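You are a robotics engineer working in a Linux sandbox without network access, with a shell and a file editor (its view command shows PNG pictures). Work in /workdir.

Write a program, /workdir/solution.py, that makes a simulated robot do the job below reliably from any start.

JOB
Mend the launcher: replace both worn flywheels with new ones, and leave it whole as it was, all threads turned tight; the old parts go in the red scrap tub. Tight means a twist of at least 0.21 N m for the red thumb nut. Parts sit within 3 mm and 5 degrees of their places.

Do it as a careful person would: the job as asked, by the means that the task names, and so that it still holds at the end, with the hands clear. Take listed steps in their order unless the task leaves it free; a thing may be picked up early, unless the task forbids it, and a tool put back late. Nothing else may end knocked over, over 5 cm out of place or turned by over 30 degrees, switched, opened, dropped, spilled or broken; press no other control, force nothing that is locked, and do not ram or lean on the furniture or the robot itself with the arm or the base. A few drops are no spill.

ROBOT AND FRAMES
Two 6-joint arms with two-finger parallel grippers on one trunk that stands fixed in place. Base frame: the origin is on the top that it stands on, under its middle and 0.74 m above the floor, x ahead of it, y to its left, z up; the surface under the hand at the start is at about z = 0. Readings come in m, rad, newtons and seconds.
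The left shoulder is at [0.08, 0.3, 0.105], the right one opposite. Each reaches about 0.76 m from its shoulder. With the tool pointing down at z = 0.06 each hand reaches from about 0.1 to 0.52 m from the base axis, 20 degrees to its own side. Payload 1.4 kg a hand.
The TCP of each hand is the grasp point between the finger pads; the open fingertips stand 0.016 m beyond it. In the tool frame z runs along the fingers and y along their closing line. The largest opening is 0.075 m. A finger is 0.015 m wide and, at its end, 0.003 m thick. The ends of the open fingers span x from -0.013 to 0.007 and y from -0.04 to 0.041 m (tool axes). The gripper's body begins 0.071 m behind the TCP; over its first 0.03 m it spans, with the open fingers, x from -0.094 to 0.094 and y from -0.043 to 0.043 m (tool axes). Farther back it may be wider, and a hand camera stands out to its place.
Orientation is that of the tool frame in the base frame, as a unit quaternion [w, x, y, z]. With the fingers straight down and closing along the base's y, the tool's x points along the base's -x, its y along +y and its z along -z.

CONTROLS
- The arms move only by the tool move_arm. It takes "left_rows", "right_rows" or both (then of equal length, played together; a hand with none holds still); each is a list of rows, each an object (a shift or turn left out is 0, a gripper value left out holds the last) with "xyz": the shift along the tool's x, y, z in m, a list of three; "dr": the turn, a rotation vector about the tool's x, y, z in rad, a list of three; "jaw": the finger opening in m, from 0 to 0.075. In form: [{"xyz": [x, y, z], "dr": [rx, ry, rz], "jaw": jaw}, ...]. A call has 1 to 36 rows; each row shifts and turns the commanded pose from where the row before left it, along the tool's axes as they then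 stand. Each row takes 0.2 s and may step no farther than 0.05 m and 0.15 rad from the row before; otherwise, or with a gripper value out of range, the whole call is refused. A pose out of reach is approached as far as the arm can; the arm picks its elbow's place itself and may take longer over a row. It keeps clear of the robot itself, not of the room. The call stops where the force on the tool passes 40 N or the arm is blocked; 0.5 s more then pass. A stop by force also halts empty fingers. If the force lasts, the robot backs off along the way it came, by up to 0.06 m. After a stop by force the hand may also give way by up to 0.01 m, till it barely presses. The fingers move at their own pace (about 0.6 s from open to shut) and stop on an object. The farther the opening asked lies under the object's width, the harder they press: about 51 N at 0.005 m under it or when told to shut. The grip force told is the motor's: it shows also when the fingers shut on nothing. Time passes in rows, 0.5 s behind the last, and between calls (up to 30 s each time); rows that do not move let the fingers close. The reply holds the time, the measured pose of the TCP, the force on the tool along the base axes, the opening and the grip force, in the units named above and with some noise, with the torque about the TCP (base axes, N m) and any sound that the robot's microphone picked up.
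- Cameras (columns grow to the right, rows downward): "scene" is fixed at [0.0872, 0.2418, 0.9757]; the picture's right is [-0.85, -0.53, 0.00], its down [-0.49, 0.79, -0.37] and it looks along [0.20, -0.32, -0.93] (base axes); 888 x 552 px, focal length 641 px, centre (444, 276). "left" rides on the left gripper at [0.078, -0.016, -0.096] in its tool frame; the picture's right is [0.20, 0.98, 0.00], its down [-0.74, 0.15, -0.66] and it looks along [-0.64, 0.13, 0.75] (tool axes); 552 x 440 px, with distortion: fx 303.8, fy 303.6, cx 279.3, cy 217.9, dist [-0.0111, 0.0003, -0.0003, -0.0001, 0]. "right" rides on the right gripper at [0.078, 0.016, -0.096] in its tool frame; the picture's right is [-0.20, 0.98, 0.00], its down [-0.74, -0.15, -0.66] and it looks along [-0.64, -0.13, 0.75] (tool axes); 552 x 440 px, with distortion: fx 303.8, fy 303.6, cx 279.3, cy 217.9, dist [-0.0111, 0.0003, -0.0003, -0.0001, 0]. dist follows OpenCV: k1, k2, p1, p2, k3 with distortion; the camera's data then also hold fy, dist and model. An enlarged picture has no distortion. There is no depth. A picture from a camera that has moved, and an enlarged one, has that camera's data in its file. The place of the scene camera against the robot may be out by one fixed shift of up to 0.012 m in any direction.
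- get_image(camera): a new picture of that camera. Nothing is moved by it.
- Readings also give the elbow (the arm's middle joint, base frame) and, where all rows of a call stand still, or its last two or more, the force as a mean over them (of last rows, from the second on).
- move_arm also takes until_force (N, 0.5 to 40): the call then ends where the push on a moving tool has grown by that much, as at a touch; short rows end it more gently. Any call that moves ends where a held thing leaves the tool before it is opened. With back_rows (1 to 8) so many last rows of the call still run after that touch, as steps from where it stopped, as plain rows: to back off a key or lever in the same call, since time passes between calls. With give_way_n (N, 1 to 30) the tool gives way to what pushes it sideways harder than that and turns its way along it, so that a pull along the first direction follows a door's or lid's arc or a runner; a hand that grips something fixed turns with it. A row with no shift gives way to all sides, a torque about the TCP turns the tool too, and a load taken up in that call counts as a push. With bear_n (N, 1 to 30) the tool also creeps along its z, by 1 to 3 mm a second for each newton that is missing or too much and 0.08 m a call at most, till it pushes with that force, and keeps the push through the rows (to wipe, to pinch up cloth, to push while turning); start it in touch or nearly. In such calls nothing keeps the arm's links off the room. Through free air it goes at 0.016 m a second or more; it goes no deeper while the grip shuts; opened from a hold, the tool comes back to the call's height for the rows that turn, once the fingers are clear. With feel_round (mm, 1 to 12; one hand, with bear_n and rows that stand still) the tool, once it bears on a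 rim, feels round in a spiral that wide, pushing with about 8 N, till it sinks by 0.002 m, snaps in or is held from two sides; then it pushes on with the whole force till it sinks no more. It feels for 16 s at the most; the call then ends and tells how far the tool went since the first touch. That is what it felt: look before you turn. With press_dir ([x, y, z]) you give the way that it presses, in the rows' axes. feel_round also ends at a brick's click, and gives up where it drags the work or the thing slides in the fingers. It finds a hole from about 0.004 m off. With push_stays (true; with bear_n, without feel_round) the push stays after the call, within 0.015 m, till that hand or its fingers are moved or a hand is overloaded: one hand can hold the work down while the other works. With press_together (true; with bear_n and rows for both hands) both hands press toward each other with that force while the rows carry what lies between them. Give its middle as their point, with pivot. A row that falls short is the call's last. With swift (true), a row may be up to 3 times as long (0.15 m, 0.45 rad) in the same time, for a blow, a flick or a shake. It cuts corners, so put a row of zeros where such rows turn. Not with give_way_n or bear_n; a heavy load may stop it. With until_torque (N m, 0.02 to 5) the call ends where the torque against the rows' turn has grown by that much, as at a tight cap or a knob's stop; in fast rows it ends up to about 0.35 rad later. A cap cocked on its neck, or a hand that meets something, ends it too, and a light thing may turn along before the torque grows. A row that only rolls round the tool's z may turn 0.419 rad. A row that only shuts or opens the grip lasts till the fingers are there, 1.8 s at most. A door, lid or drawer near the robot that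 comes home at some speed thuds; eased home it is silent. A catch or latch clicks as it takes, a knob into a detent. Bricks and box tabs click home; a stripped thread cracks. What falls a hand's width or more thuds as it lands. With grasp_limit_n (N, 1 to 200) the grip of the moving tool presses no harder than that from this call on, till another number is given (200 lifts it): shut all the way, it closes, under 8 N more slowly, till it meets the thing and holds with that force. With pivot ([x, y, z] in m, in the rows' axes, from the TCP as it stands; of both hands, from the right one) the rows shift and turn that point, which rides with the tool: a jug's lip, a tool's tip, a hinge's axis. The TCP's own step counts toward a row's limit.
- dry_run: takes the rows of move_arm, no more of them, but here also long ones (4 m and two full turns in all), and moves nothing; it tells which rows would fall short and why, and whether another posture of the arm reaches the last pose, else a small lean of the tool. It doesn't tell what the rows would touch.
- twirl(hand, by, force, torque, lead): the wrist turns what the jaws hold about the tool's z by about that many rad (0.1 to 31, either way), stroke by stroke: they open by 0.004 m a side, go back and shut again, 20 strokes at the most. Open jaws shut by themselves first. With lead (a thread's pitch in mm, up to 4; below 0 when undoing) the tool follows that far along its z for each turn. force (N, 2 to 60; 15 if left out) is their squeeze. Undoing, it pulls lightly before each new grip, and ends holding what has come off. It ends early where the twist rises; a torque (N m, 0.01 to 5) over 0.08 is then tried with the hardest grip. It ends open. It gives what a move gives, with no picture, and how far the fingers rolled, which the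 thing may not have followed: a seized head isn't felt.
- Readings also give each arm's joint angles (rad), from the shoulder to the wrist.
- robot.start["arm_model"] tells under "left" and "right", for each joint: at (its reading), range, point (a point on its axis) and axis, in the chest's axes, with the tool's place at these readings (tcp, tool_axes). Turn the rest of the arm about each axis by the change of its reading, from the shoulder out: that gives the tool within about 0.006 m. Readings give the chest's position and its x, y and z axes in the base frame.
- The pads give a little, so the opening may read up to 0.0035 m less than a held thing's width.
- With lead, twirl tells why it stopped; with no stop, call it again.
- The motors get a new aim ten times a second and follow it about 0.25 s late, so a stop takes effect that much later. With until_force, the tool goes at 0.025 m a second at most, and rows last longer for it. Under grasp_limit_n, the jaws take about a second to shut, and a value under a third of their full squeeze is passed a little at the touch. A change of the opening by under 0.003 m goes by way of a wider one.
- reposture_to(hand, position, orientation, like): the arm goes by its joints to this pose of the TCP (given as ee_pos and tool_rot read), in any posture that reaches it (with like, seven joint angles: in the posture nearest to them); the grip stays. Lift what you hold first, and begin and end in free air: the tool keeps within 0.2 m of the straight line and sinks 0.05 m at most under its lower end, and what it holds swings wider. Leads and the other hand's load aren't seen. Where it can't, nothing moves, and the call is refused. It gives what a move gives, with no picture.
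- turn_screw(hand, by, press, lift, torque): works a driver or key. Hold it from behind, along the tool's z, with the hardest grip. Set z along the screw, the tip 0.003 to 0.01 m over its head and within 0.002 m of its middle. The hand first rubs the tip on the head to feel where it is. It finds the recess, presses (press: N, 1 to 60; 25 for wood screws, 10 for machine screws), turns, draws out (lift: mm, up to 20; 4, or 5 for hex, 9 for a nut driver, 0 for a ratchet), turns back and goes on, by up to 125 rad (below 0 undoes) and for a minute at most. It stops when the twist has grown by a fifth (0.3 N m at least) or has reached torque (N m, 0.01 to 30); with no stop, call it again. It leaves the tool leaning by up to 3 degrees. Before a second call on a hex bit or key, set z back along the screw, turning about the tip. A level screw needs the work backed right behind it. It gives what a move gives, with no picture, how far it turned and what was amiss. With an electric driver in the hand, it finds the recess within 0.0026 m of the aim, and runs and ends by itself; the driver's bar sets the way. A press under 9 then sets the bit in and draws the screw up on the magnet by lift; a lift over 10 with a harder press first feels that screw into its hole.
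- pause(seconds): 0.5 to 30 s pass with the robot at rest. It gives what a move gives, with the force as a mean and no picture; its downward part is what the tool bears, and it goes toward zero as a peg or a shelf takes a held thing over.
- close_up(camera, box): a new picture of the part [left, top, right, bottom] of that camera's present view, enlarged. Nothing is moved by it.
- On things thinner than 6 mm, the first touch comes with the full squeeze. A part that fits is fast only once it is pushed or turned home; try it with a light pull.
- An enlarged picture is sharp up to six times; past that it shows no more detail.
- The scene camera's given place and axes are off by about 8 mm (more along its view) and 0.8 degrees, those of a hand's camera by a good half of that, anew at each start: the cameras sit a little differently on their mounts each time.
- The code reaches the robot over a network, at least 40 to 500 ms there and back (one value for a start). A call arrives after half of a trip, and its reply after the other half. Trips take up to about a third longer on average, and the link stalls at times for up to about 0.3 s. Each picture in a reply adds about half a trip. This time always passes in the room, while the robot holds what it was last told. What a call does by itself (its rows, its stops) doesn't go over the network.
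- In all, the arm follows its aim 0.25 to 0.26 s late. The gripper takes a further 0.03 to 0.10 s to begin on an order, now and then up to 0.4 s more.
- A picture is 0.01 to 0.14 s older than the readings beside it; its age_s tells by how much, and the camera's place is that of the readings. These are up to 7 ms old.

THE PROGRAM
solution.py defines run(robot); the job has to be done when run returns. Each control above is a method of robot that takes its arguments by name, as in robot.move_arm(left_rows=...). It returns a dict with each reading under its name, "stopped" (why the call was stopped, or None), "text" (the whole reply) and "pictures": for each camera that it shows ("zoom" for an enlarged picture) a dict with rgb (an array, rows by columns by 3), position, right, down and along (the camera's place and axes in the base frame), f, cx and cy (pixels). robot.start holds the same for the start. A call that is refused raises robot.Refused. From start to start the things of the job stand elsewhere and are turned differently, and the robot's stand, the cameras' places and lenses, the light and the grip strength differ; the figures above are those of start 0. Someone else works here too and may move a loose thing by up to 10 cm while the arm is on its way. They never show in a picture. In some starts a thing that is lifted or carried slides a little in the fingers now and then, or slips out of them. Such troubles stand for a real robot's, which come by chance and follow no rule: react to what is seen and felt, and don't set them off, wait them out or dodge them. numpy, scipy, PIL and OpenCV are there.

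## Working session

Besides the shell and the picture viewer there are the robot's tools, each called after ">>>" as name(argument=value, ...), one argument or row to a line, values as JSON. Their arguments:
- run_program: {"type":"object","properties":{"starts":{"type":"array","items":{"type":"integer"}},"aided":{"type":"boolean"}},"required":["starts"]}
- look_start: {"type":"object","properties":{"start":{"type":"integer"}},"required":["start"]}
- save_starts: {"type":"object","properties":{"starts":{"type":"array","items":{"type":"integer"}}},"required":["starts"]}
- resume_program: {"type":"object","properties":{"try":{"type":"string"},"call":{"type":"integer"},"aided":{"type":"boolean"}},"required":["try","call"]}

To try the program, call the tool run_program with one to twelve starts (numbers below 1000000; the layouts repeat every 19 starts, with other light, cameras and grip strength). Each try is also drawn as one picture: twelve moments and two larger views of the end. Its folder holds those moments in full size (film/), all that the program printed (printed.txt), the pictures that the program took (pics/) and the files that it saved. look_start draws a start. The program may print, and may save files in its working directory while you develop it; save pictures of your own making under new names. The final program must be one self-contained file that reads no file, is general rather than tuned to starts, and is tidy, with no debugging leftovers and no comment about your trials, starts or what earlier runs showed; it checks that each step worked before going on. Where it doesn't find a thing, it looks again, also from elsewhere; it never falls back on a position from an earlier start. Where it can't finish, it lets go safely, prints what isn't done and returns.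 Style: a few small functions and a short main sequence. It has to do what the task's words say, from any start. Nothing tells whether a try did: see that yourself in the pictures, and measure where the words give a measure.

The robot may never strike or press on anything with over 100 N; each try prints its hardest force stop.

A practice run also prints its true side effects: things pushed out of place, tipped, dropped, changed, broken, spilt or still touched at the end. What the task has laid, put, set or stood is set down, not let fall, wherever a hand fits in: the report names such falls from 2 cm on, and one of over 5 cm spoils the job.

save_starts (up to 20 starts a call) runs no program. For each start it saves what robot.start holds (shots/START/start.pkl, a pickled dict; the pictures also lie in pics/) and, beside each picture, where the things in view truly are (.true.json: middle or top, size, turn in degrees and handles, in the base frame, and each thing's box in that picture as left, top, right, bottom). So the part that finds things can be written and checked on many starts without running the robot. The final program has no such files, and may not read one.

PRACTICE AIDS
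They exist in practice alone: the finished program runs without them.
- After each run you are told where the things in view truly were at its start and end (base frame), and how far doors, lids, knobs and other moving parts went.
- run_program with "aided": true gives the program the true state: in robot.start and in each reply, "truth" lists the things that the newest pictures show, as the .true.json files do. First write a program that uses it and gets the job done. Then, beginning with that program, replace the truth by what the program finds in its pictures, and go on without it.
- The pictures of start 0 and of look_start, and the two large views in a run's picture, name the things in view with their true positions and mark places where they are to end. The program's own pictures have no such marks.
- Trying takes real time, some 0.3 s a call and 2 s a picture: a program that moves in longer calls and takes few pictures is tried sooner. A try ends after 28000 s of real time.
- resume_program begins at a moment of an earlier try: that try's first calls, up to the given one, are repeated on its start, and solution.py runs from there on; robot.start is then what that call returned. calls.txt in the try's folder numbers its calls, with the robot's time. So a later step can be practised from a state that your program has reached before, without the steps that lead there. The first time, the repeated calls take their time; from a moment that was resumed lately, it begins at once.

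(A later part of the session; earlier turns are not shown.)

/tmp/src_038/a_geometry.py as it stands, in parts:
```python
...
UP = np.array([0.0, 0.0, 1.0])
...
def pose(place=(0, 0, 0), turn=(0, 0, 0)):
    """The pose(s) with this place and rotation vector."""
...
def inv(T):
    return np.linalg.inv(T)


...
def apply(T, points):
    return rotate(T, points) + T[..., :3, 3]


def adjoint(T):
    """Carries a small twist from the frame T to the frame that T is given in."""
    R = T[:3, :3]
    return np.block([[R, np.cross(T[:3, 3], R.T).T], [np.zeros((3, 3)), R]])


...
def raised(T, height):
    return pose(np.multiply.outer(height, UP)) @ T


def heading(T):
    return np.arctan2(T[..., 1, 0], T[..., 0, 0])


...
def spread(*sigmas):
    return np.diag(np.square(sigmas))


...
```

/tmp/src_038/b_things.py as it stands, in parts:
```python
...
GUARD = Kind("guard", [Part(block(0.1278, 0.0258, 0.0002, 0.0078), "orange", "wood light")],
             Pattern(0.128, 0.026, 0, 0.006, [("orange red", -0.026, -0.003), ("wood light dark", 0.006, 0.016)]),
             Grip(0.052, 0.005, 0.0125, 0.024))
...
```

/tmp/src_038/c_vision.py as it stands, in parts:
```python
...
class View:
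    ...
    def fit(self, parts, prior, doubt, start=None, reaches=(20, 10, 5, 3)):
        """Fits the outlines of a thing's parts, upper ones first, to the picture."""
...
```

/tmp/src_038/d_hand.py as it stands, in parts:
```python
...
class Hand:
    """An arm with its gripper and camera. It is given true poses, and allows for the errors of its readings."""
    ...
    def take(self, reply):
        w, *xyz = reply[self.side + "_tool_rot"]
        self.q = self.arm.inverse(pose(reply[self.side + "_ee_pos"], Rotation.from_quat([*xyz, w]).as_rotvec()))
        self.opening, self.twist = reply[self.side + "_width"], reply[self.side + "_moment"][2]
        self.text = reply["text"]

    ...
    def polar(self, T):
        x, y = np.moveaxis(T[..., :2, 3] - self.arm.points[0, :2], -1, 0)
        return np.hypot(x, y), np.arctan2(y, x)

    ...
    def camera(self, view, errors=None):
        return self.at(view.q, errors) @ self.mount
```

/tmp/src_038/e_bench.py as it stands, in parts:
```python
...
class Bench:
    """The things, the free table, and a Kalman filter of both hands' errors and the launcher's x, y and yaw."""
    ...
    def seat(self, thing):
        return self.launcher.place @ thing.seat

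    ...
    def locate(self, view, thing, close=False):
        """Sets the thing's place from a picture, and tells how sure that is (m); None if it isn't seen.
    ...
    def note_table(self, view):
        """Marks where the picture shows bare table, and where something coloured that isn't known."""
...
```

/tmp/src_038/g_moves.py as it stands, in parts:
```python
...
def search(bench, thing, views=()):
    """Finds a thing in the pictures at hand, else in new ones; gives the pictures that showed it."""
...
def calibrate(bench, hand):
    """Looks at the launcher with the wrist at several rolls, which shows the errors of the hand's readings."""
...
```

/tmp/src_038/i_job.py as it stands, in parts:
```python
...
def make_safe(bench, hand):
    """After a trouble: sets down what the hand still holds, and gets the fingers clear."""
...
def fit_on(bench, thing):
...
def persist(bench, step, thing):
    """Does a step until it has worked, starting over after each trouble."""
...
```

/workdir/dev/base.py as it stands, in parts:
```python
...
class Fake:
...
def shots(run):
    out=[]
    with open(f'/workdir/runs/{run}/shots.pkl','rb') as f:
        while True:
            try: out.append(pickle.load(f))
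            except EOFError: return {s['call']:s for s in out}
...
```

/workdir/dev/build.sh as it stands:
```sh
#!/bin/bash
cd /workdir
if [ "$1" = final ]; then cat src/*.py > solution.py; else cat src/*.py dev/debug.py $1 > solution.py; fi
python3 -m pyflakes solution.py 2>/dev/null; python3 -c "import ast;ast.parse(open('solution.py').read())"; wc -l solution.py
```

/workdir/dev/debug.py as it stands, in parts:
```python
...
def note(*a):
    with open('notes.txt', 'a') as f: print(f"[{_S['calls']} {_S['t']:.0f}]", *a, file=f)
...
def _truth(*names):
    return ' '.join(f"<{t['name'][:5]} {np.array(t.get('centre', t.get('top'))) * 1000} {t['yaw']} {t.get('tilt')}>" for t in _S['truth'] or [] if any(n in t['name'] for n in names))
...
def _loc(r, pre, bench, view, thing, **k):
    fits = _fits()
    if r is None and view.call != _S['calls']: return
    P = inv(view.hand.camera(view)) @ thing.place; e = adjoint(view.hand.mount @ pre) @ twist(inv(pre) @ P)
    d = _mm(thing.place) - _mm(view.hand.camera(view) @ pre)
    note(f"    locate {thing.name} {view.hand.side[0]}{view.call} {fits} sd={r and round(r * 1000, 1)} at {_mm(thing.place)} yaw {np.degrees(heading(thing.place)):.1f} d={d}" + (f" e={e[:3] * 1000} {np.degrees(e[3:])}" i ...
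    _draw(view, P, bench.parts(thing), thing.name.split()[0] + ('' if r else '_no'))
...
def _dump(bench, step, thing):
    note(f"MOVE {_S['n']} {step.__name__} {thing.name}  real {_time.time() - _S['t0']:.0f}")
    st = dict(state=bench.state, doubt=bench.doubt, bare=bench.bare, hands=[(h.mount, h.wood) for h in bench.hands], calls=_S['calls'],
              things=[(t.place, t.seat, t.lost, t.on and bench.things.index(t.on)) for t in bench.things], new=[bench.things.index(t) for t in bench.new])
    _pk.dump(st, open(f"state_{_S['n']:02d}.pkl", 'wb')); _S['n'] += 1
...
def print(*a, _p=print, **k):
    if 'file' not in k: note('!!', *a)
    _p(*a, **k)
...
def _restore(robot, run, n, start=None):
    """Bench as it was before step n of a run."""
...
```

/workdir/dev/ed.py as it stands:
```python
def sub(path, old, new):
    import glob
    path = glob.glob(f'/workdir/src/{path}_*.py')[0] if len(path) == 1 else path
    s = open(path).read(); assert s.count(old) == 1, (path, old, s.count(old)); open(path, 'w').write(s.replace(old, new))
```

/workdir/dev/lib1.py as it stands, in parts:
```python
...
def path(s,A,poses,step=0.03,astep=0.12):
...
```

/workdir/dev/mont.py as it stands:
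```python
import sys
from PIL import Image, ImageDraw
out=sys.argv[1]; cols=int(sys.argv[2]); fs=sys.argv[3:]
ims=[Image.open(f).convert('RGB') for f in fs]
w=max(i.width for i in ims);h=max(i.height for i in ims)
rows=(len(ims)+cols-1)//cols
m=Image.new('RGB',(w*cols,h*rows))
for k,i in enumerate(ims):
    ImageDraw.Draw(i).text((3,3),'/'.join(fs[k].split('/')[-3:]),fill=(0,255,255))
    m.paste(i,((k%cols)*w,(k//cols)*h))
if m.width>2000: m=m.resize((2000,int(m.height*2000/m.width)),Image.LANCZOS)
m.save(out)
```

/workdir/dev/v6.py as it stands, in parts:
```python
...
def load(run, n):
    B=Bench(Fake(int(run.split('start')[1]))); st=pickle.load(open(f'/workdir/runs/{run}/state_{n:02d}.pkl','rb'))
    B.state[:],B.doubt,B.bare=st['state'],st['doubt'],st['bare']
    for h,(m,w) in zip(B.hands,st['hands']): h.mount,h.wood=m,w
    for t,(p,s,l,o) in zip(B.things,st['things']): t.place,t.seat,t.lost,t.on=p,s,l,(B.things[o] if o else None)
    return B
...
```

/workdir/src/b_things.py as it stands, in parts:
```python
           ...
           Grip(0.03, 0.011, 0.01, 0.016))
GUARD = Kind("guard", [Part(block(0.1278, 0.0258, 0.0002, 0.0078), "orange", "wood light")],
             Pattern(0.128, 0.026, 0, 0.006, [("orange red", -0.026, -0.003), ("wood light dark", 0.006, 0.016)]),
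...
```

View /workdir/runs/041_start127/film.png

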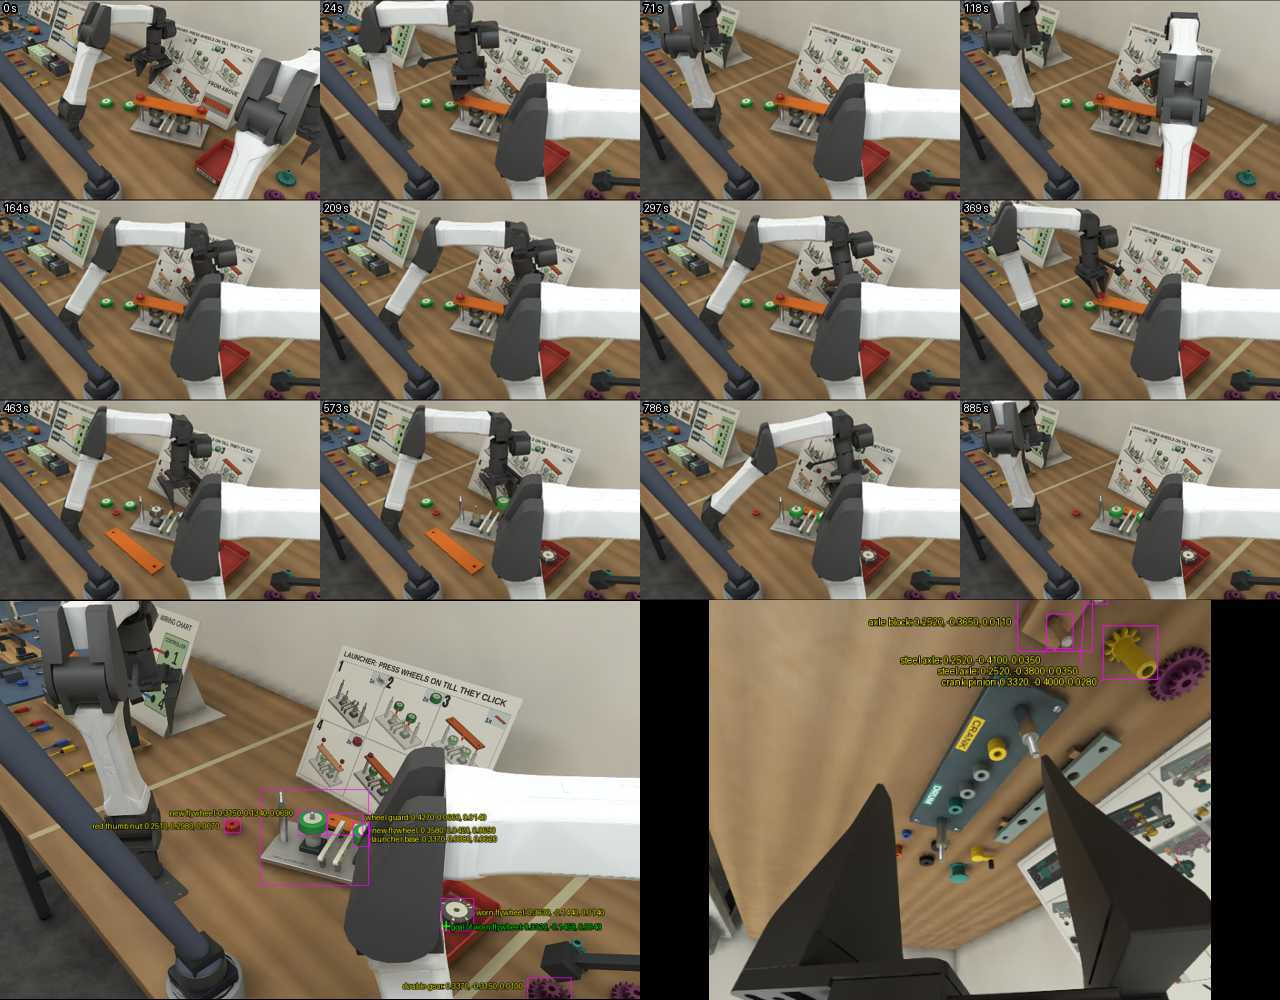

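```bash
cd /workdir; awk '{printf "%s:%s:%s ", $1, $2, substr($4,1,1)}' runs/041_start127/calls.txt | fold -w 200 | tail -n 14; ls runs/041_start127/pics/*.png | sort -V | xargs -n1 basename | tr '\n' ' ' | sed 's/.png//g; s/_left/L/g; s/_right/R/g'
```

```text
.3:m 198:496.7:m 199:497.0:g 200:505.5:m 201:507.7:m 202:508.7:m 203:514.4:m 204:514.6:g 205:516.5:m 206:518.3:m 207:520.1:m 208:521.7:m 209:522.9:m 210:529.6:m 211:529.9:g 212:531.8:m 213:532.0:g 214
:534.9:m 215:535.1:g 216:538.1:m 217:539.9:m 218:541.9:m 219:543.2:m 220:544.8:m 221:546.7:m 222:546.9:g 223:551.4:m 224:552.5:m 225:557.7:m 226:558.0:g 227:559.4:m 228:561.2:m 229:561.5:g 230:563.4:m
 231:565.1:m 232:566.3:m 233:573.2:m 234:573.5:g 235:576.0:m 236:577.8:m 237:579.6:m 238:581.3:m 239:583.1:m 240:584.9:m 241:586.7:m 242:588.0:m 243:589.0:m 244:590.5:m 245:590.8:g 246:593.5:m 247:595
.2:m 248:596.6:m 249:597.6:m 250:599.1:m 251:599.4:g 252:601.8:m 253:603.6:m 254:605.3:m 255:607.1:m 256:608.9:m 257:610.2:m 258:611.2:m 259:612.2:m 260:613.2:m 261:614.6:m 262:616.1:m 263:617.8:m 264
:618.0:g 265:619.9:m 266:628.0:m 267:629.0:m 268:629.3:g 269:630.7:m 270:632.5:m 271:632.8:g 272:634.7:m 273:636.6:m 274:637.8:m 275:641.7:m 276:642.0:g 277:644.5:m 278:646.2:m 279:648.0:m 280:649.8:m
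 281:650.8:m 282:651.7:m 283:652.7:m 284:654.1:m 285:655.7:m 286:657.3:m 287:657.6:g 288:659.5:m 289:662.5:m 290:662.8:g 291:664.4:m 292:666.2:m 293:666.4:g 294:668.7:m 295:670.5:m 296:671.6:m 297:674
.7:m 298:675.0:g 299:677.0:m 300:677.3:g 301:678.4:m 302:682.9:m 303:684.3:m 304:687.2:m 305:687.5:g 306:689.7:m 307:690.0:g 308:692.2:m 309:692.5:g 310:694.5:m 311:694.7:g 312:697.1:m 313:697.4:g 314
:701.2:m 315:701.5:g 316:704.0:m 317:704.3:g 318:706.1:m 319:706.4:g 320:708.5:m 321:708.8:g 322:714.2:m 323:715.2:m 324:717.9:m 325:718.1:g 326:720.3:m 327:720.6:g 328:722.8:m 329:723.0:g 330:725.0:m
 331:725.3:g 332:727.7:m 333:727.9:g 334:731.8:m 335:732.1:g 336:734.7:m 337:735.0:g 338:737.0:m 339:737.2:g 340:739.4:m 341:739.7:g 342:744.8:m 343:775.7:m 344:782.8:m 345:783.1:g 346:785.8:m 347:786
.1:g 348:787.6:m 349:789.5:m 350:791.2:m 351:791.5:g 352:793.2:m 353:794.6:m 354:795.8:m 355:797.8:m 356:798.1:g 357:799.9:m 358:801.7:m 359:802.0:g 360:803.7:m 361:805.1:m 362:806.2:m 363:808.3:m 364
:808.6:g 365:810.2:m 366:812.0:m 367:812.2:g 368:814.1:m 369:815.5:m 370:816.7:m 371:818.8:m 372:819.1:g 373:820.8:m 374:822.6:m 375:822.9:g 376:824.6:m 377:826.0:m 378:827.1:m 379:829.2:m 380:829.5:g
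 381:831.0:m 382:832.8:m 383:833.0:g 384:835.3:m 385:836.7:m 386:838.0:m 387:839.8:m 388:841.0:m 389:843.2:m 390:843.5:g 391:845.2:m 392:847.0:m 393:847.3:g 394:849.0:m 395:850.4:m 396:851.6:m 397:853
.6:m 398:853.9:g 399:855.5:m 400:857.3:m 401:857.5:g 402:859.2:m 403:860.6:m 404:861.8:m 405:864.0:m 406:864.3:g 407:866.1:m 408:867.5:m 409:868.7:m 410:870.7:m 411:871.0:g 412:872.8:m 413:874.6:m 414
:874.8:g 415:876.7:m 416:878.1:m 417:885.3:m 000L 000R 000_scene 006L 009L 011L 013L 016L 019L 021L 023L 026L 031R 034R 036R 038R 041R 043R 046R 048R 050R 055L 057L 060L 064R 066R 069R 074L 135L 142L 145L 177L 183L 187L 197L 206L 212L 216L 224L 236L 242R 249R 251R 253R 261R 265L 268L 274L 285L 291L 305L 309L 312L 318L 329L 332L 335L 341L 343L 348L 350L 352L 354L 356L 358L 360L 363L 365L 369R 371R 373R 375R 377R 379R 381R 383R 385R 390L 393L 397L 402L 405L 410L 413L 418L 421L 427L 430L 437L 440L 445L 448L 453L 458L 462L 
```

```bash
cd /workdir; cd runs/041_start127/pics; python3 /workdir/dev/mont.py /tmp/a.png 4 318_left.png 329_left.png 332_left.png 335_left.png 341_left.png 343_left.png 390_left.png 393_left.png 397_left.png 402_left.png 458_left.png 462_left.png
```

```text
(no output)
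```

View /tmp/a.png

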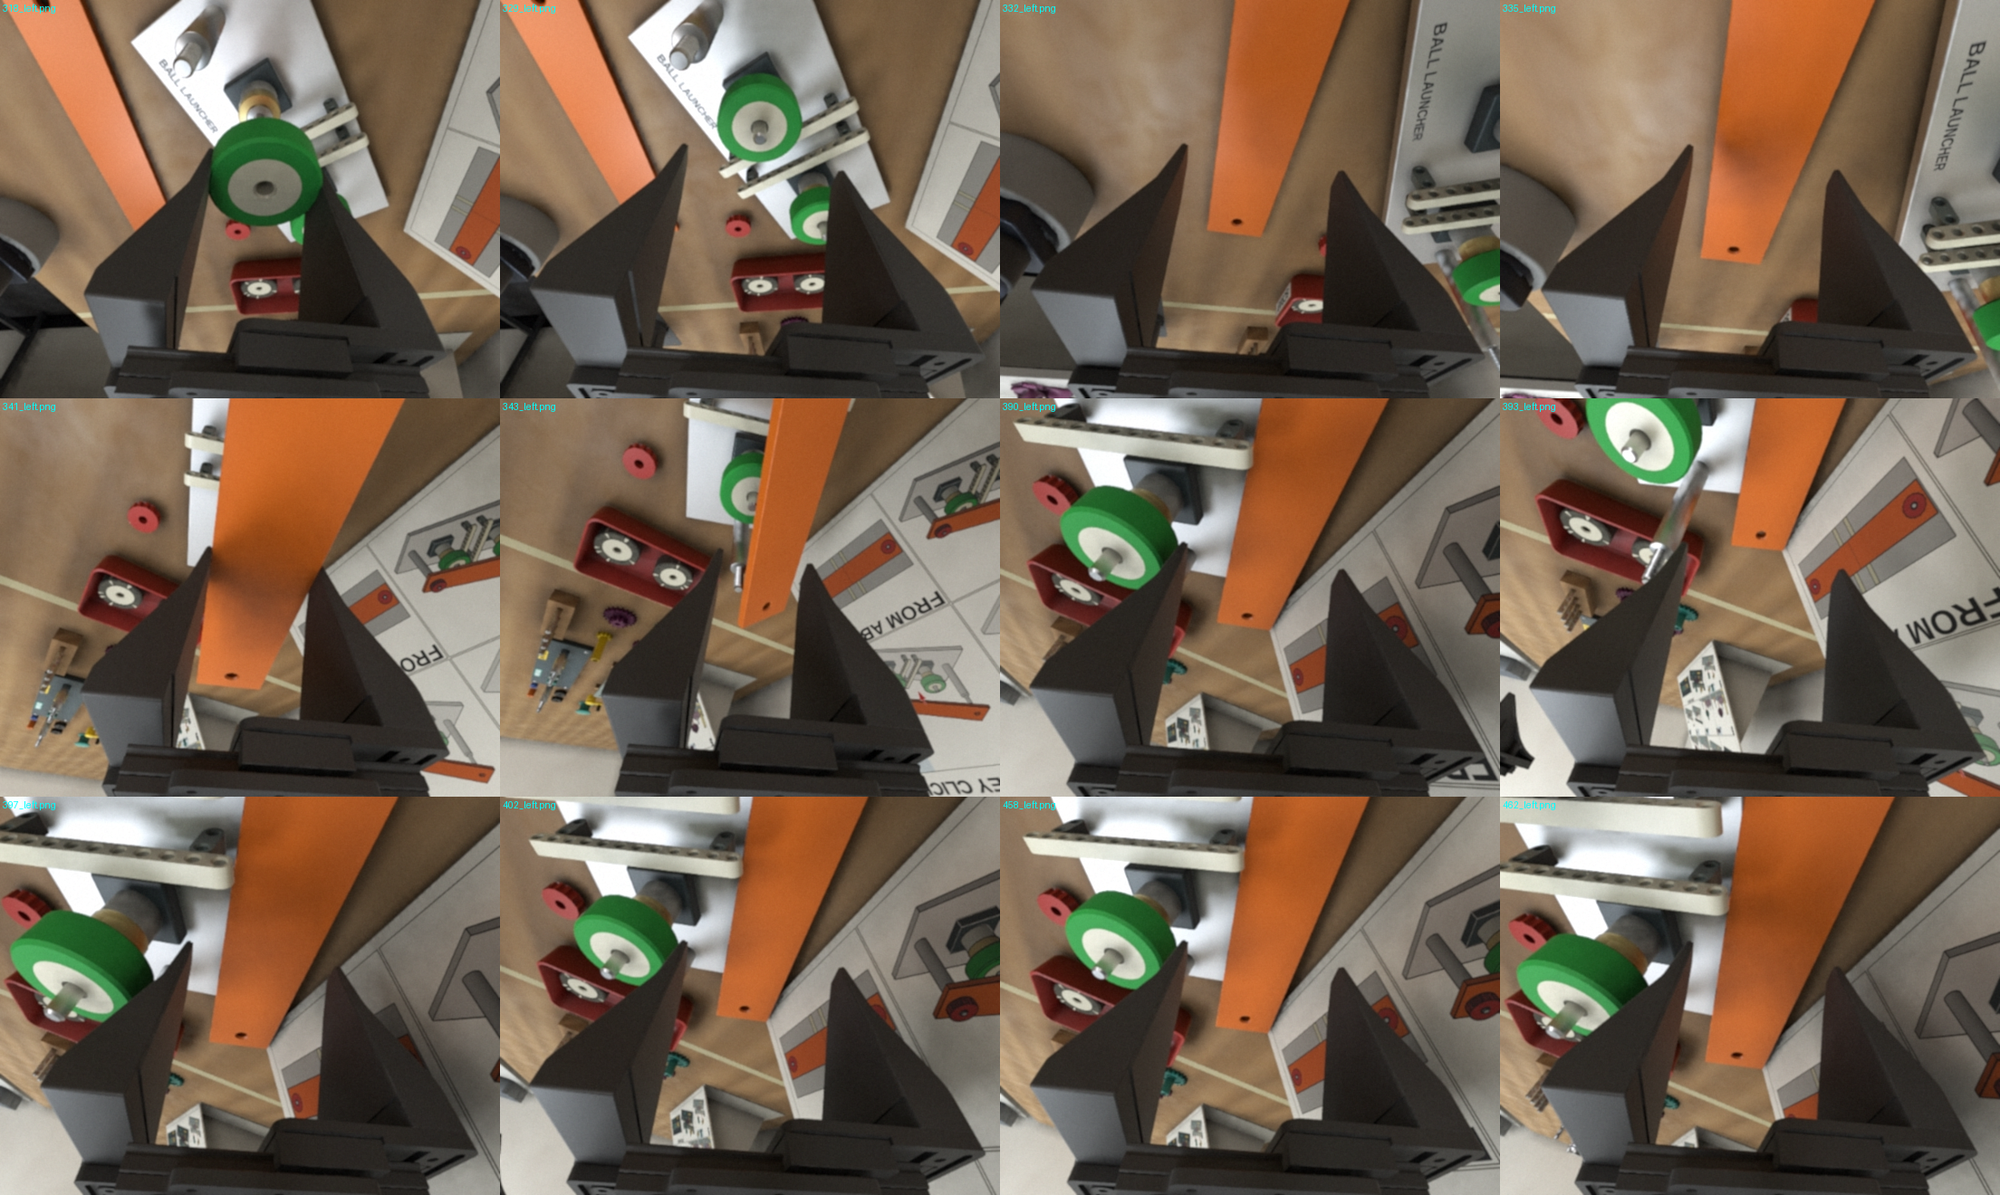

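```bash
cd /workdir; cat > exp/g127.py <<'EOF'
def _run(robot):
    robot.start = _pk.load(open('/workdir/shots/13/start.pkl', 'rb'))
    bench = Bench(robot); r = robot.pause(seconds=0.5)
    for h in bench.hands: h.take(r)
    for w in (*bench.worn, *bench.nuts, bench.guard): w.on = None
    for w in bench.new: w.on = bench.launcher
    views = search(bench, bench.launcher)
    for view in views: bench.locate(view, bench.launcher); bench.note_table(view)
    for hand in bench.hands: calibrate(bench, hand)
    search(bench, bench.tub, views)
    for nut, p in zip(bench.nuts, ([.275, -.027, 0], [.251, .298, 0])): nut.place = pose(p)
    bench.guard.place = raised(bench.seat(bench.guard), -0.1)
    _dump(bench, fit_on, bench.guard)
    search(bench, bench.guard, views)
    bench.bare[:] = False
    for view in views: bench.note_table(view)
    _dump(bench, fit_on, bench.guard)
    for k in range(3):
        try:
            if fit_on(bench, bench.guard): break
        except Trouble as e:
            note('!!', e, _truth('guard', 'base'))
            with suppress(Trouble): make_safe(bench, bench.busy)
EOF
python3 - <<'EOF'
exec(open('/workdir/dev/ed.py').read())
sub('/workdir/dev/debug.py', '''yaw {np.degrees(heading(thing.place)):.1f} d={d}"''', '''yaw {np.degrees(heading(thing.place)):.1f} lean {np.degrees(thing.place[2, :2]).round(1)} d={d}"''')
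EOF
dev/build.sh exp/g127.py
```

```text
1638 solution.py
```

>>> resume_program(
  try="041_start127",
  call=303,
  aided=true,
)

```text
start 127: the program ran to its end; ended at 751 s after 41 calls; force stops 0; side effects: none; picture: runs/042_start127/film.png
truly, at the start (base frame, m): launcher base middle [0.337, 0.088, 0.062], turned -65.0 degrees; wheel guard middle [0.337, 0.088, 0.104], turned -65.0 degrees; new flywheel middle [0.262, 0.382, 0.01], turned -124.0 degrees; new flywheel middle [0.319, 0.297, 0.01], turned 101.0 degrees; red thumb nut middle [0.289, 0.188, 0.115], turned -65.0 degrees; red thumb nut middle [0.384, -0.011, 0.115], turned -65.0 degrees; worn flywheel middle [0.315, 0.134, 0.069], turned -65.0 degrees; worn flywheel middle [0.359, 0.042, 0.069], turned -65.0 degrees; red scrap tub top [0.332, -0.145, 0.004], turned -90.0 degrees; drum gear middle [0.422, -0.305, 0.018], turned -79.0 degrees; double gear middle [0.337, -0.315, 0.01], turned -73.0 degrees; double gear middle [0.412, -0.395, 0.01], turned -56.0 degrees; crank pinion middle [0.332, -0.4, 0.028], turned -90.0 degrees; scrap tub middle [0.332, -0.145, 0.018], turned -90.0 degrees; launcher leaflet middle [0.568, 0.154, 0.133], turned -89.0 degrees; bearing bridge middle [0.402, -0.6, 0.016], turned -90.0 degrees
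truly, at the end (base frame, m): launcher base middle [0.337, 0.088, 0.062], turned -65.0 degrees; wheel guard middle [0.427, 0.066, 0.014], turned -77.0 degrees; new flywheel middle [0.315, 0.134, 0.069], turned -152.0 degrees; new flywheel middle [0.358, 0.042, 0.069], turned -145.0 degrees; red thumb nut middle [0.251, 0.298, 0.007], turned 89.0 degrees; worn flywheel middle [0.363, -0.144, 0.014], turned 170.0 degrees; steel axle middle [0.252, -0.41, 0.035], turned -90.0 degrees; steel axle middle [0.252, -0.38, 0.035], turned -90.0 degrees; axle block middle [0.252, -0.365, 0.011], turned -90.0 degrees; crank pinion middle [0.332, -0.4, 0.028], turned -90.0 degrees; double gear middle [0.337, -0.315, 0.01], turned -73.0 degrees; double gear middle [0.412, -0.395, 0.01], turned -56.0 degrees; bearing bridge middle [0.402, -0.6, 0.016], turned -90.0 degrees; bridge rest middle [0.402, -0.6, 0.006], turned -90.0 degrees; drum gear middle [0.422, -0.305, 0.018], turned -79.0 degrees; scrap tub middle [0.332, -0.145, 0.018], turned -90.0 degrees
adius, azimuth = min(hand.polar(nut.place) for nut in bench.nuts)
                      ~~~^^^^^^^^^^^^^^^^^^^^^^^^^^^^^^^^^^^^^^^^^^^^^
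  File "solution.py", line 1102, in <genexpr>
    radius, azimuth = min(hand.polar(nut.place) for nut in bench.nuts)
                          ~~~~~~~~~~^^^^^^^^^^^
  File "solution.py", line 564, in polar
    x, y = np.moveaxis(T[..., :2, 3] - self.arm.points[0, :2], -1, 0)
                       ~^^^^^^^^^^^^
TypeError: 'NoneType' object is not subscriptable
```

```bash
cd /workdir; python3 - <<'EOF'
exec(open('/workdir/dev/ed.py').read())
sub('g', 'min(hand.polar(nut.place) for nut in bench.nuts)', 'min(hand.polar(bench.seat(nut)) for nut in bench.nuts)')
EOF
dev/build.sh exp/g127.py
```

```text
1638 solution.py
```

>>> resume_program(
  try="041_start127",
  call=303,
  aided=true,
)

```text
start 127: the program ran to its end; ended at 867 s after 76 calls; force stops 0; side effects: none; picture: runs/043_start127/film.png
truly, at the start (base frame, m): launcher base middle [0.337, 0.088, 0.062], turned -65.0 degrees; wheel guard middle [0.337, 0.088, 0.104], turned -65.0 degrees; new flywheel middle [0.262, 0.382, 0.01], turned -124.0 degrees; new flywheel middle [0.319, 0.297, 0.01], turned 101.0 degrees; red thumb nut middle [0.289, 0.188, 0.115], turned -65.0 degrees; red thumb nut middle [0.384, -0.011, 0.115], turned -65.0 degrees; worn flywheel middle [0.315, 0.134, 0.069], turned -65.0 degrees; worn flywheel middle [0.359, 0.042, 0.069], turned -65.0 degrees; red scrap tub top [0.332, -0.145, 0.004], turned -90.0 degrees; drum gear middle [0.422, -0.305, 0.018], turned -79.0 degrees; double gear middle [0.337, -0.315, 0.01], turned -73.0 degrees; double gear middle [0.412, -0.395, 0.01], turned -56.0 degrees; crank pinion middle [0.332, -0.4, 0.028], turned -90.0 degrees; scrap tub middle [0.332, -0.145, 0.018], turned -90.0 degrees; launcher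 leaflet middle [0.568, 0.154, 0.133], turned -89.0 degrees; bearing bridge middle [0.402, -0.6, 0.016], turned -90.0 degrees
truly, at the end (base frame, m): launcher base middle [0.337, 0.088, 0.062], turned -65.0 degrees; wheel guard middle [0.427, 0.066, 0.014], turned -77.0 degrees; new flywheel middle [0.315, 0.134, 0.069], turned -152.0 degrees; new flywheel middle [0.358, 0.042, 0.069], turned -145.0 degrees; red thumb nut middle [0.251, 0.298, 0.007], turned 89.0 degrees; red thumb nut middle [0.275, -0.027, 0.007], turned 110.0 degrees; worn flywheel middle [0.363, -0.144, 0.014], turned 170.0 degrees; worn flywheel middle [0.289, -0.139, 0.014], turned 48.0 degrees; launcher leaflet middle [0.569, 0.154, 0.133], turned -89.0 degrees; steel axle middle [0.252, -0.41, 0.035], turned -90.0 degrees; steel axle middle [0.252, -0.38, 0.035], turned -90.0 degrees; steel axle middle [0.252, -0.35, 0.035], turned -90.0 degrees; axle block middle [0.252, -0.365, 0.011], turned -90.0 degrees; steel axle middle [0.252, -0.32, 0.035], turned -90.0 degrees; crank pinion middle [0.332, -0.4, 0.028], turned -90.0 degrees; scrap tub middle [0.332, -0.145, 0.018], turned -90.0 degrees
```

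```bash
cd /workdir; grep -v '^\S* \S*       [lr] \|locate launcher' runs/043_start127/notes.txt | cut -c1-210 | tail -n 45
```

```text
[1 686]   survey
[41 750]   survey done <axle  252 -365 11 y-90 t0> <crank 332 -400 28 y-90 t0> <doubl 337 -315 10 y-73 t0> <doubl 412 -395 10 y-56 t0> <drum  422 -305 18 y-79 t0> <launc 337 88 62 y-65 t0> <new f 315 134 69 y-1
[41 750]   calibrate
[48 786]   calibrate done 
[48 786]   calibrate
[55 804]   calibrate done <gearb 596 -600 133 y-90 t0>
[55 804]     locate scrap tub r38 131/145,131/145 sd=1.2 at [ 330.69 -144.45    0.07] yaw 0.7 lean [0. 0.] d=[-1.31 -4.45  0.07]
[55 804] MOVE 0 fit_on guard  real 156
[55 804] !! FIND guard True posture 0 {0: None} [424.  69.   9.] 104 11 None
[55 804] MOVE 1 fit_on guard  real 205
[55 804]   plan guard at [423.96  68.86   8.58] left tilt 0.3 relay False
[55 804]   pick
[58 842]     locate guard l58 81/145,54/143 sd=2.8 at [419.17  80.73  17.49] yaw 104.2 lean [-2.9 10.4] d=[-4.78 11.88  8.91]
[58 842] !! the guard has moved <launc [337.  88.  62.] -65.0 0> <wheel [427.  66.  14.] -77.0 12>
[58 842]   make_safe
[60 846]   make_safe done <launc 569 154 133 y-89 t0> <steel 252 -380 35 y-90 t0> <steel 252 -410 35 y-90 t0> <thumb 275 -27 7 y110 t0>
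[60 846]   plan guard at [419.17  80.73  17.49] left tilt 0.2 relay False
[60 846]   pick
[63 849]     locate guard l63 84/146,69/145 sd=2.6 at [418.05  82.33  20.23] yaw 104.2 lean [-3.  10.6] d=[-1.12  1.6   2.74]
[66 853]     locate guard l66 72/160,61/159 sd=None at [418.05  82.33  20.23] yaw 104.2 lean [-3.  10.6] d=[ 0. -0.  0.]
[66 853] !! the guard is still moving <launc [337.  88.  62.] -65.0 0> <wheel [427.  66.  14.] -77.0 12>
[66 853]   make_safe
[68 856]   make_safe done 
[68 856]   plan guard at [418.05  82.33  20.23] left tilt 0.1 relay False
[68 856]   pick
[71 859]     locate guard l71 93/150,58/148 sd=2.4 at [418.31  81.64  20.64] yaw 104.2 lean [-3.3 10.8] d=[ 0.26 -0.69  0.41]
[74 863]     locate guard l74 81/169,58/166 sd=None at [418.31  81.64  20.64] yaw 104.2 lean [-3.3 10.8] d=[-0.  0.  0.]
[74 863] !! the guard is still moving <launc [337.  88.  62.] -65.0 0> <wheel [427.  66.  14.] -77.0 12>
[74 863]   make_safe
[76 867]   make_safe done 
[76 867] END real 260
```

```bash
cd /workdir/runs/043_start127; python3 /workdir/dev/mont.py /tmp/a.png 2 fit_0058_guard.jpg fit_0066_guard_no.jpg
```

```text
(no output)
```

View /tmp/a.png

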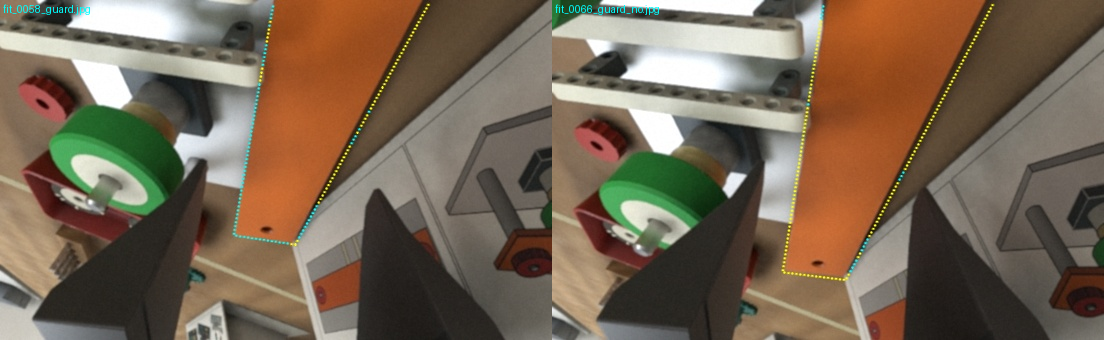

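```bash
cd /workdir; cat dev/v6.py | head -24; cat dev/base.py | head; ls -d runs/*/shots.pkl | wc -l
```

```text
exec(open('/workdir/dev/base.py').read())
def load(run, n):
    B=Bench(Fake(int(run.split('start')[1]))); st=pickle.load(open(f'/workdir/runs/{run}/state_{n:02d}.pkl','rb'))
    B.state[:],B.doubt,B.bare=st['state'],st['doubt'],st['bare']
    for h,(m,w) in zip(B.hands,st['hands']): h.mount,h.wood=m,w
    for t,(p,s,l,o) in zip(B.things,st['things']): t.place,t.seat,t.lost,t.on=p,s,l,(B.things[o] if o else None)
    return B
def tilt(T): return np.degrees(np.arccos(min(1,T[2,2])))
if __name__=='__main__':
  for run,n,c0,c1,p,yaw in (('032_start20',3,187,230,(319,58,5),83),('032_start36',3,175,218,(250,200,-2),48),('032_start38',3,174,217,(343,76,-2),81),('032_start22',3,235,278,(386,-305,99),97)):
    B=load(run,n);S=shots(run);print(run)
    P=pose(np.array(p)/1000,np.radians(yaw)*UP)
    for c,s in S.items():
        if c0<c<=c1:
            H=B.hands[s['side']=='right'];v=H.view(s['shot']);cam=H.camera(v);T=inv(cam)@P
            f=v.fit(GUARD.parts,T,B.LOOSE);a=v.fit(GUARD.parts,T,B.ASKEW,reaches=(30,30,20,20,10,5,3))
            if f.shown>20:
                Q=cam@a.pose; sd=np.sqrt(np.diag(inv(inv(B.ASKEW)+0.3*a.weight)))
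                print(c,f'{f.good}/{f.shown} t{tilt(cam@f.pose):.0f} | {a.good}/{a.shown}',(Q[:3,3]*1000).round(),np.degrees(twist(inv(upright(Q))@Q)[3:5]).round(1),'sd',np.degrees(sd[3:5]).round(1))
import pickle,sys,time,glob
for f in sorted(glob.glob('/workdir/src/*.py')): exec(compile(open(f).read(),f,'exec'))
np.set_printoptions(precision=3,suppress=True,linewidth=200)
def draw(view,T,parts,im=None):
    if im is None:
        im=view.image.astype(np.uint8);im[view.hidden>0]=im[view.hidden>0]//2+np.uint8([0,0,50])
    hidden=view.hidden.copy()
    for p in parts:
        e,u,n=view.outline(apply(T,p.points),hidden);view.cover(hidden,apply(T,p.points))
        ok=np.zeros(len(u),bool)
62
```

```bash
cd /workdir; cat > dev/x1.py <<'EOF'
exec(open('/workdir/dev/v6.py').read().split("if __name__")[0])
import re,os
VAR=['wood light','wood light dark','wood light dark green']
rows=[]
for run in sys.argv[1:]:
    if not os.path.exists(f'/workdir/runs/{run}/shots.pkl'): continue
    S=shots(run);H={s:Hand(Fake(int(run.split('start')[1])),s) for s in('left','right')}
    for l in open(f'/workdir/runs/{run}/notes.txt'):
        m=re.search(r'locate guard [lr](\d+) .* at \[(.*?)\] yaw (\S+)',l);m2=re.match(r'\[(\d+) .*load guard',l)
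        if not(m or m2):continue
        s=S.get(int((m or m2)[1]))
        if s is None or s['wood'] is None:continue
        h=H[s['side']];h.errors,h.mount,h.wood=s['errors'],s['mount'],s['wood'];v=h.view(s['shot']);cam=h.camera(v)
        tr=[t for t in s['truth'] or [] if 'guard' in t['name']]
        if not tr: continue
        true=np.array(tr[0]['centre']);out=[]
        for o in VAR:
            parts=[GUARD.parts[0]._replace(outside=o)]
            if m:
                P=pose(np.array(m[2].split(),float)/1000,np.radians(float(m[3]))*UP);f=v.fit(parts,inv(cam)@P,Bench.LOOSE)
            else:
                A=adjoint(s['hold']);f=v.fit(parts,inv(s['hold']@h.mount),A@spread(0.003,0.0004,0.003,0.015,0.06,0.01)@A.T,reaches=(30,15,8,4,3))
            Q=cam@f.pose;out.append([f.good/max(1,f.shown),*(1000*(apply(Q,0.004*UP)-true)@Q[:3,:3]),np.degrees(Q[2,0])])
        rows.append((run,s['call'],bool(m),tr[0].get('tilt'),np.array(out)))
pickle.dump(rows,open('/tmp/x1.pkl','wb'))
for loose in (True,False):
    R=[r for r in rows if r[2]==loose and (not loose or r[3]<3)];A=np.array([r[4] for r in R]);print('loose' if loose else 'held',len(R))
    for k,o in enumerate(VAR): print(' ',o.ljust(22),'mean',A[:,k].mean(0).round(2),'sd',A[:,k].std(0).round(2),'min good',A[:,k,0].min().round(2))
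    for r in R:
        d=r[4][1]-r[4][0]
        if abs(d[1:4]).max()>1.5: print('   ',r[0],r[1],r[4][0].round(1),r[4][1].round(1))
EOF
timeout 560 python3 dev/x1.py $(ls -d runs/02[5-9]* runs/03[0-38]* | xargs -n1 basename) 2>&1 | tail -n 50 | cut -c1-150
```

```text
loose 179
  wood light             mean [ 0.95 -0.46 -1.61 -0.58 -0.04] sd [0.09 5.13 5.12 2.24 0.33] min good 0.64
  wood light dark        mean [ 0.97 -0.64 -1.66 -0.65 -0.02] sd [0.07 4.79 5.26 2.44 0.37] min good 0.73
  wood light dark green  mean [ 0.97 -0.53 -1.66 -0.65 -0.02] sd [0.06 5.02 5.26 2.44 0.37] min good 0.73
    033_start42 227 [ 0.9 20.1 -3.2  0.9 -0.2] [ 0.8 -1.  -3.2  0.9 -0.3]
    033_start42 229 [ 0.7 18.4 -3.8  0.9 -0.1] [ 0.9 -1.  -3.5  1.4 -0.3]
    033_start46 455 [  0.7   6.4 -13.7  -5.8   0.4] [  0.8   7.6 -15.5  -8.3   1. ]
    033_start46 535 [  0.8   6.4 -13.7  -5.6   0.5] [  0.9   7.7 -15.6  -8.1   1. ]
    033_start46 575 [  0.6   5.8 -12.6  -3.8   0.2] [  0.9   8.3 -15.4  -7.8   1. ]
    033_start46 655 [  0.8   6.6 -13.1  -5.8   0.4] [  0.9   8.1 -15.2  -8.7   1. ]
held 171
  wood light             mean [ 0.86 -1.13 -0.29  0.16 -0.4 ] sd [0.07 2.69 4.82 1.15 2.35] min good 0.59
  wood light dark        mean [ 0.89 -1.08 -0.29  0.17 -0.4 ] sd [0.06 2.7  4.82 1.15 2.35] min good 0.68
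  wood light dark green  mean [ 0.91 -1.07 -0.29  0.17 -0.4 ] sd [0.05 2.68 4.82 1.15 2.35] min good 0.7
```

```bash
cd /workdir; cat > dev/x2.py <<'EOF'
exec(open('/workdir/dev/v6.py').read().split("if __name__")[0])
import re,os
rows=[]
for run in sys.argv[1:]:
    if not os.path.exists(f'/workdir/runs/{run}/shots.pkl'): continue
    S=shots(run);n=0;B=None
    for l in open(f'/workdir/runs/{run}/notes.txt'):
        m=re.search(r'MOVE (\d+)',l)
        if m:n=int(m[1]);B=load(run,n)
        m=re.search(r'locate launcher [lr](\d+) .* at \[(.*?)\] yaw (\S+)',l)
        if not m or n not in(1,2,9,10) or 'None' in l:continue
        s=S.get(int(m[1]));h=B.hands[s['side']=='right'];h.errors[:]=s['errors'];v=h.view(s['shot']);cam=h.camera(v)
        P=pose(np.array(m[2].split(),float)/1000,np.radians(float(m[3]))*UP);out=[];nut=B.nuts[(n-1)%2]
        for o in ('wood light','wood light dark green'):
            parts=[p._replace(outside=o) if p.inside=='orange' else p for p in B.parts(B.launcher) if p.inside not in('red','orange dark')]
            f=v.fit(parts,inv(cam)@P,spread(.004,.004,.004,.012,.012,.02));out.append([f.good/max(1,f.shown),*(1000*(cam@f.pose@nut.seat)[:3,3])])
        rows.append(out)
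A=np.array(rows);d=A[:,1]-A[:,0];print(len(A),A[:,:,0].mean(0),'mean',d.mean(0),'sd',d.std(0),'max',abs(d).max(0),'p95',np.percentile(abs(d),95,axis=0))
EOF
timeout 560 python3 dev/x2.py $(ls -d runs/02[6-9]* runs/03[01]* | xargs -n1 basename) 2>&1 | tail -n 5 | cut -c1-250
python3 - <<'EOF'
exec(open('/workdir/dev/ed.py').read())
sub('b', '"orange", "wood light")],', '"orange", "wood light dark green")],')
EOF
cat > exp/g127b.py <<'EOF'
def _run(robot):
    bench = _restore(robot, '043_start127', 1); bench.guard.lost = True
    persist(bench, fit_on, bench.guard)
    note('!! END', _truth('guard', 'base', 'leaflet'))
EOF
dev/build.sh exp/g127b.py
```

```text
125 [0.803 0.916] mean [ 0.114 -0.087 -0.009  0.083] sd [0.06  0.124 0.043 0.149] max [0.218 0.502 0.115 0.508] p95 [0.189 0.303 0.084 0.371]
1619 solution.py
```

>>> resume_program(
  try="041_start127",
  call=303,
  aided=true,
)

```text
start 127: the program ran to its end; ended at 815 s after 64 calls; force stops 0; side effects: none; picture: runs/044_start127/film.png
truly, at the start (base frame, m): launcher base middle [0.337, 0.088, 0.062], turned -65.0 degrees; wheel guard middle [0.337, 0.088, 0.104], turned -65.0 degrees; new flywheel middle [0.262, 0.382, 0.01], turned -124.0 degrees; new flywheel middle [0.319, 0.297, 0.01], turned 101.0 degrees; red thumb nut middle [0.289, 0.188, 0.115], turned -65.0 degrees; red thumb nut middle [0.384, -0.011, 0.115], turned -65.0 degrees; worn flywheel middle [0.315, 0.134, 0.069], turned -65.0 degrees; worn flywheel middle [0.359, 0.042, 0.069], turned -65.0 degrees; red scrap tub top [0.332, -0.145, 0.004], turned -90.0 degrees; drum gear middle [0.422, -0.305, 0.018], turned -79.0 degrees; double gear middle [0.337, -0.315, 0.01], turned -73.0 degrees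; double gear middle [0.412, -0.395, 0.01], turned -56.0 degrees; crank pinion middle [0.332, -0.4, 0.028], turned -90.0 degrees; scrap tub middle [0.332, -0.145, 0.018], turned -90.0 degrees; launcher leaflet middle [0.568, 0.154, 0.133], turned -89.0 degrees; bearing bridge middle [0.402, -0.6, 0.016], turned -90.0 degrees
truly, at the end (base frame, m): launcher base middle [0.337, 0.088, 0.062], turned -65.0 degrees; wheel guard middle [0.337, 0.087, 0.104], turned -65.0 degrees; new flywheel middle [0.315, 0.134, 0.069], turned -152.0 degrees; new flywheel middle [0.358, 0.042, 0.069], turned -145.0 degrees; red thumb nut middle [0.251, 0.298, 0.007], turned 89.0 degrees; red thumb nut middle [0.275, -0.027, 0.007], turned 110.0 degrees; worn flywheel middle [0.363, -0.144, 0.014], turned 170.0 degrees; worn flywheel middle [0.289, -0.139, 0.014], turned 48.0 degrees; red scrap tub top [0.332, -0.145, 0.004], turned -90.0 degrees; steel axle middle [0.252, -0.41, 0.035], turned -90.0 degrees; steel axle middle [0.252, -0.38, 0.035], turned -90.0 degrees; steel axle middle [0.252, -0.35, 0.035], turned -90.0 degrees; axle block middle [0.252, -0.365, 0.011], turned -90.0 degrees; steel axle middle [0.252, -0.32, 0.035], turned -90.0 degrees; crank pinion middle [0.332, -0.4, 0.028], turned -90.0 degrees; launcher leaflet middle [0.569, 0.154, 0.133], turned -89.0 degrees
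```

```bash
cd /workdir; grep -v '^\S* \S*       [lr] \|locate launcher' runs/044_start127/notes.txt | cut -c1-190 | tail -n 45
```

```text
[1 686] MOVE 0 fit_on guard  real 3
[1 686]   survey
[41 747]   survey done <axle  252 -365 11 y-90 t0> <crank 332 -400 28 y-90 t0> <doubl 337 -315 10 y-73 t0> <doubl 412 -395 10 y-56 t0> <drum  422 -305 18 y-79 t0> <launc 337 88 62 y-65 t0> <
[41 747] !! FIND guard True posture 0 {0: None} [421.  69.  12.] 104 12 None
[41 747]   plan guard at [420.7   69.16  11.87] left tilt 0.2 relay False
[41 747]   pick
[44 786]     locate guard l44 142/148,130/149 sd=2.3 at [421.15  67.19  12.29] yaw 104.1 lean [-2.8 11.5] d=[ 0.45 -1.97  0.42]
[47 789]     locate guard l47 162/163,149/163 sd=2.4 at [420.36  67.43  11.95] yaw 104.0 lean [-2.8 11.4] d=[-0.79  0.24 -0.33]
[50 795]   pick done <launc 335 87 63 y-65 t1> <launc 569 154 133 y-89 t0> <new f 314 134 70 y-152 t1> <new f 357 41 70 y-145 t1> <steel 252 -380 35 y-90 t0> <thumb 275 -27 7 y110 t0> <wheel
[50 795]   mount
[50 795]   slide_on
[52 798]     load guard 136/143 shift [-0.55 -0.37  1.48] turn [ 0.27  0.2  -0.11]
[54 800]     load guard 136/144 shift [-0.11 -0.01  0.15] turn [-0.15 -0.01  0.06]
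[57 806]     REL gua l tilt 0.2 true 0.4 0.9 29.0 est 0.2 0.1 28.2 lean 0 dyaw 0.0
[59 808]     load guard 136/144 shift [-0.29  0.03  0.05] turn [-0.07  0.07 -0.03]
[59 808]     started True -12.2
[59 808]   slide_on done <steel 252 -410 35 y-90 t0> <wheel 337 87 116 y-65 t0>
[60 810]   let_go
[64 814]     off_seat guard 123/136,123/136,123/136 0.1
[64 814]   let_go done <wheel 337 87 104 y-65 t0>
[64 814]   mount done 
[64 814] !! END <launc [337.  88.  62.] -65.0 0> <wheel [337.  87. 104.] -65.0 0> <launc [569. 154. 133.] -89.0 0>
[64 814] END real 218
```

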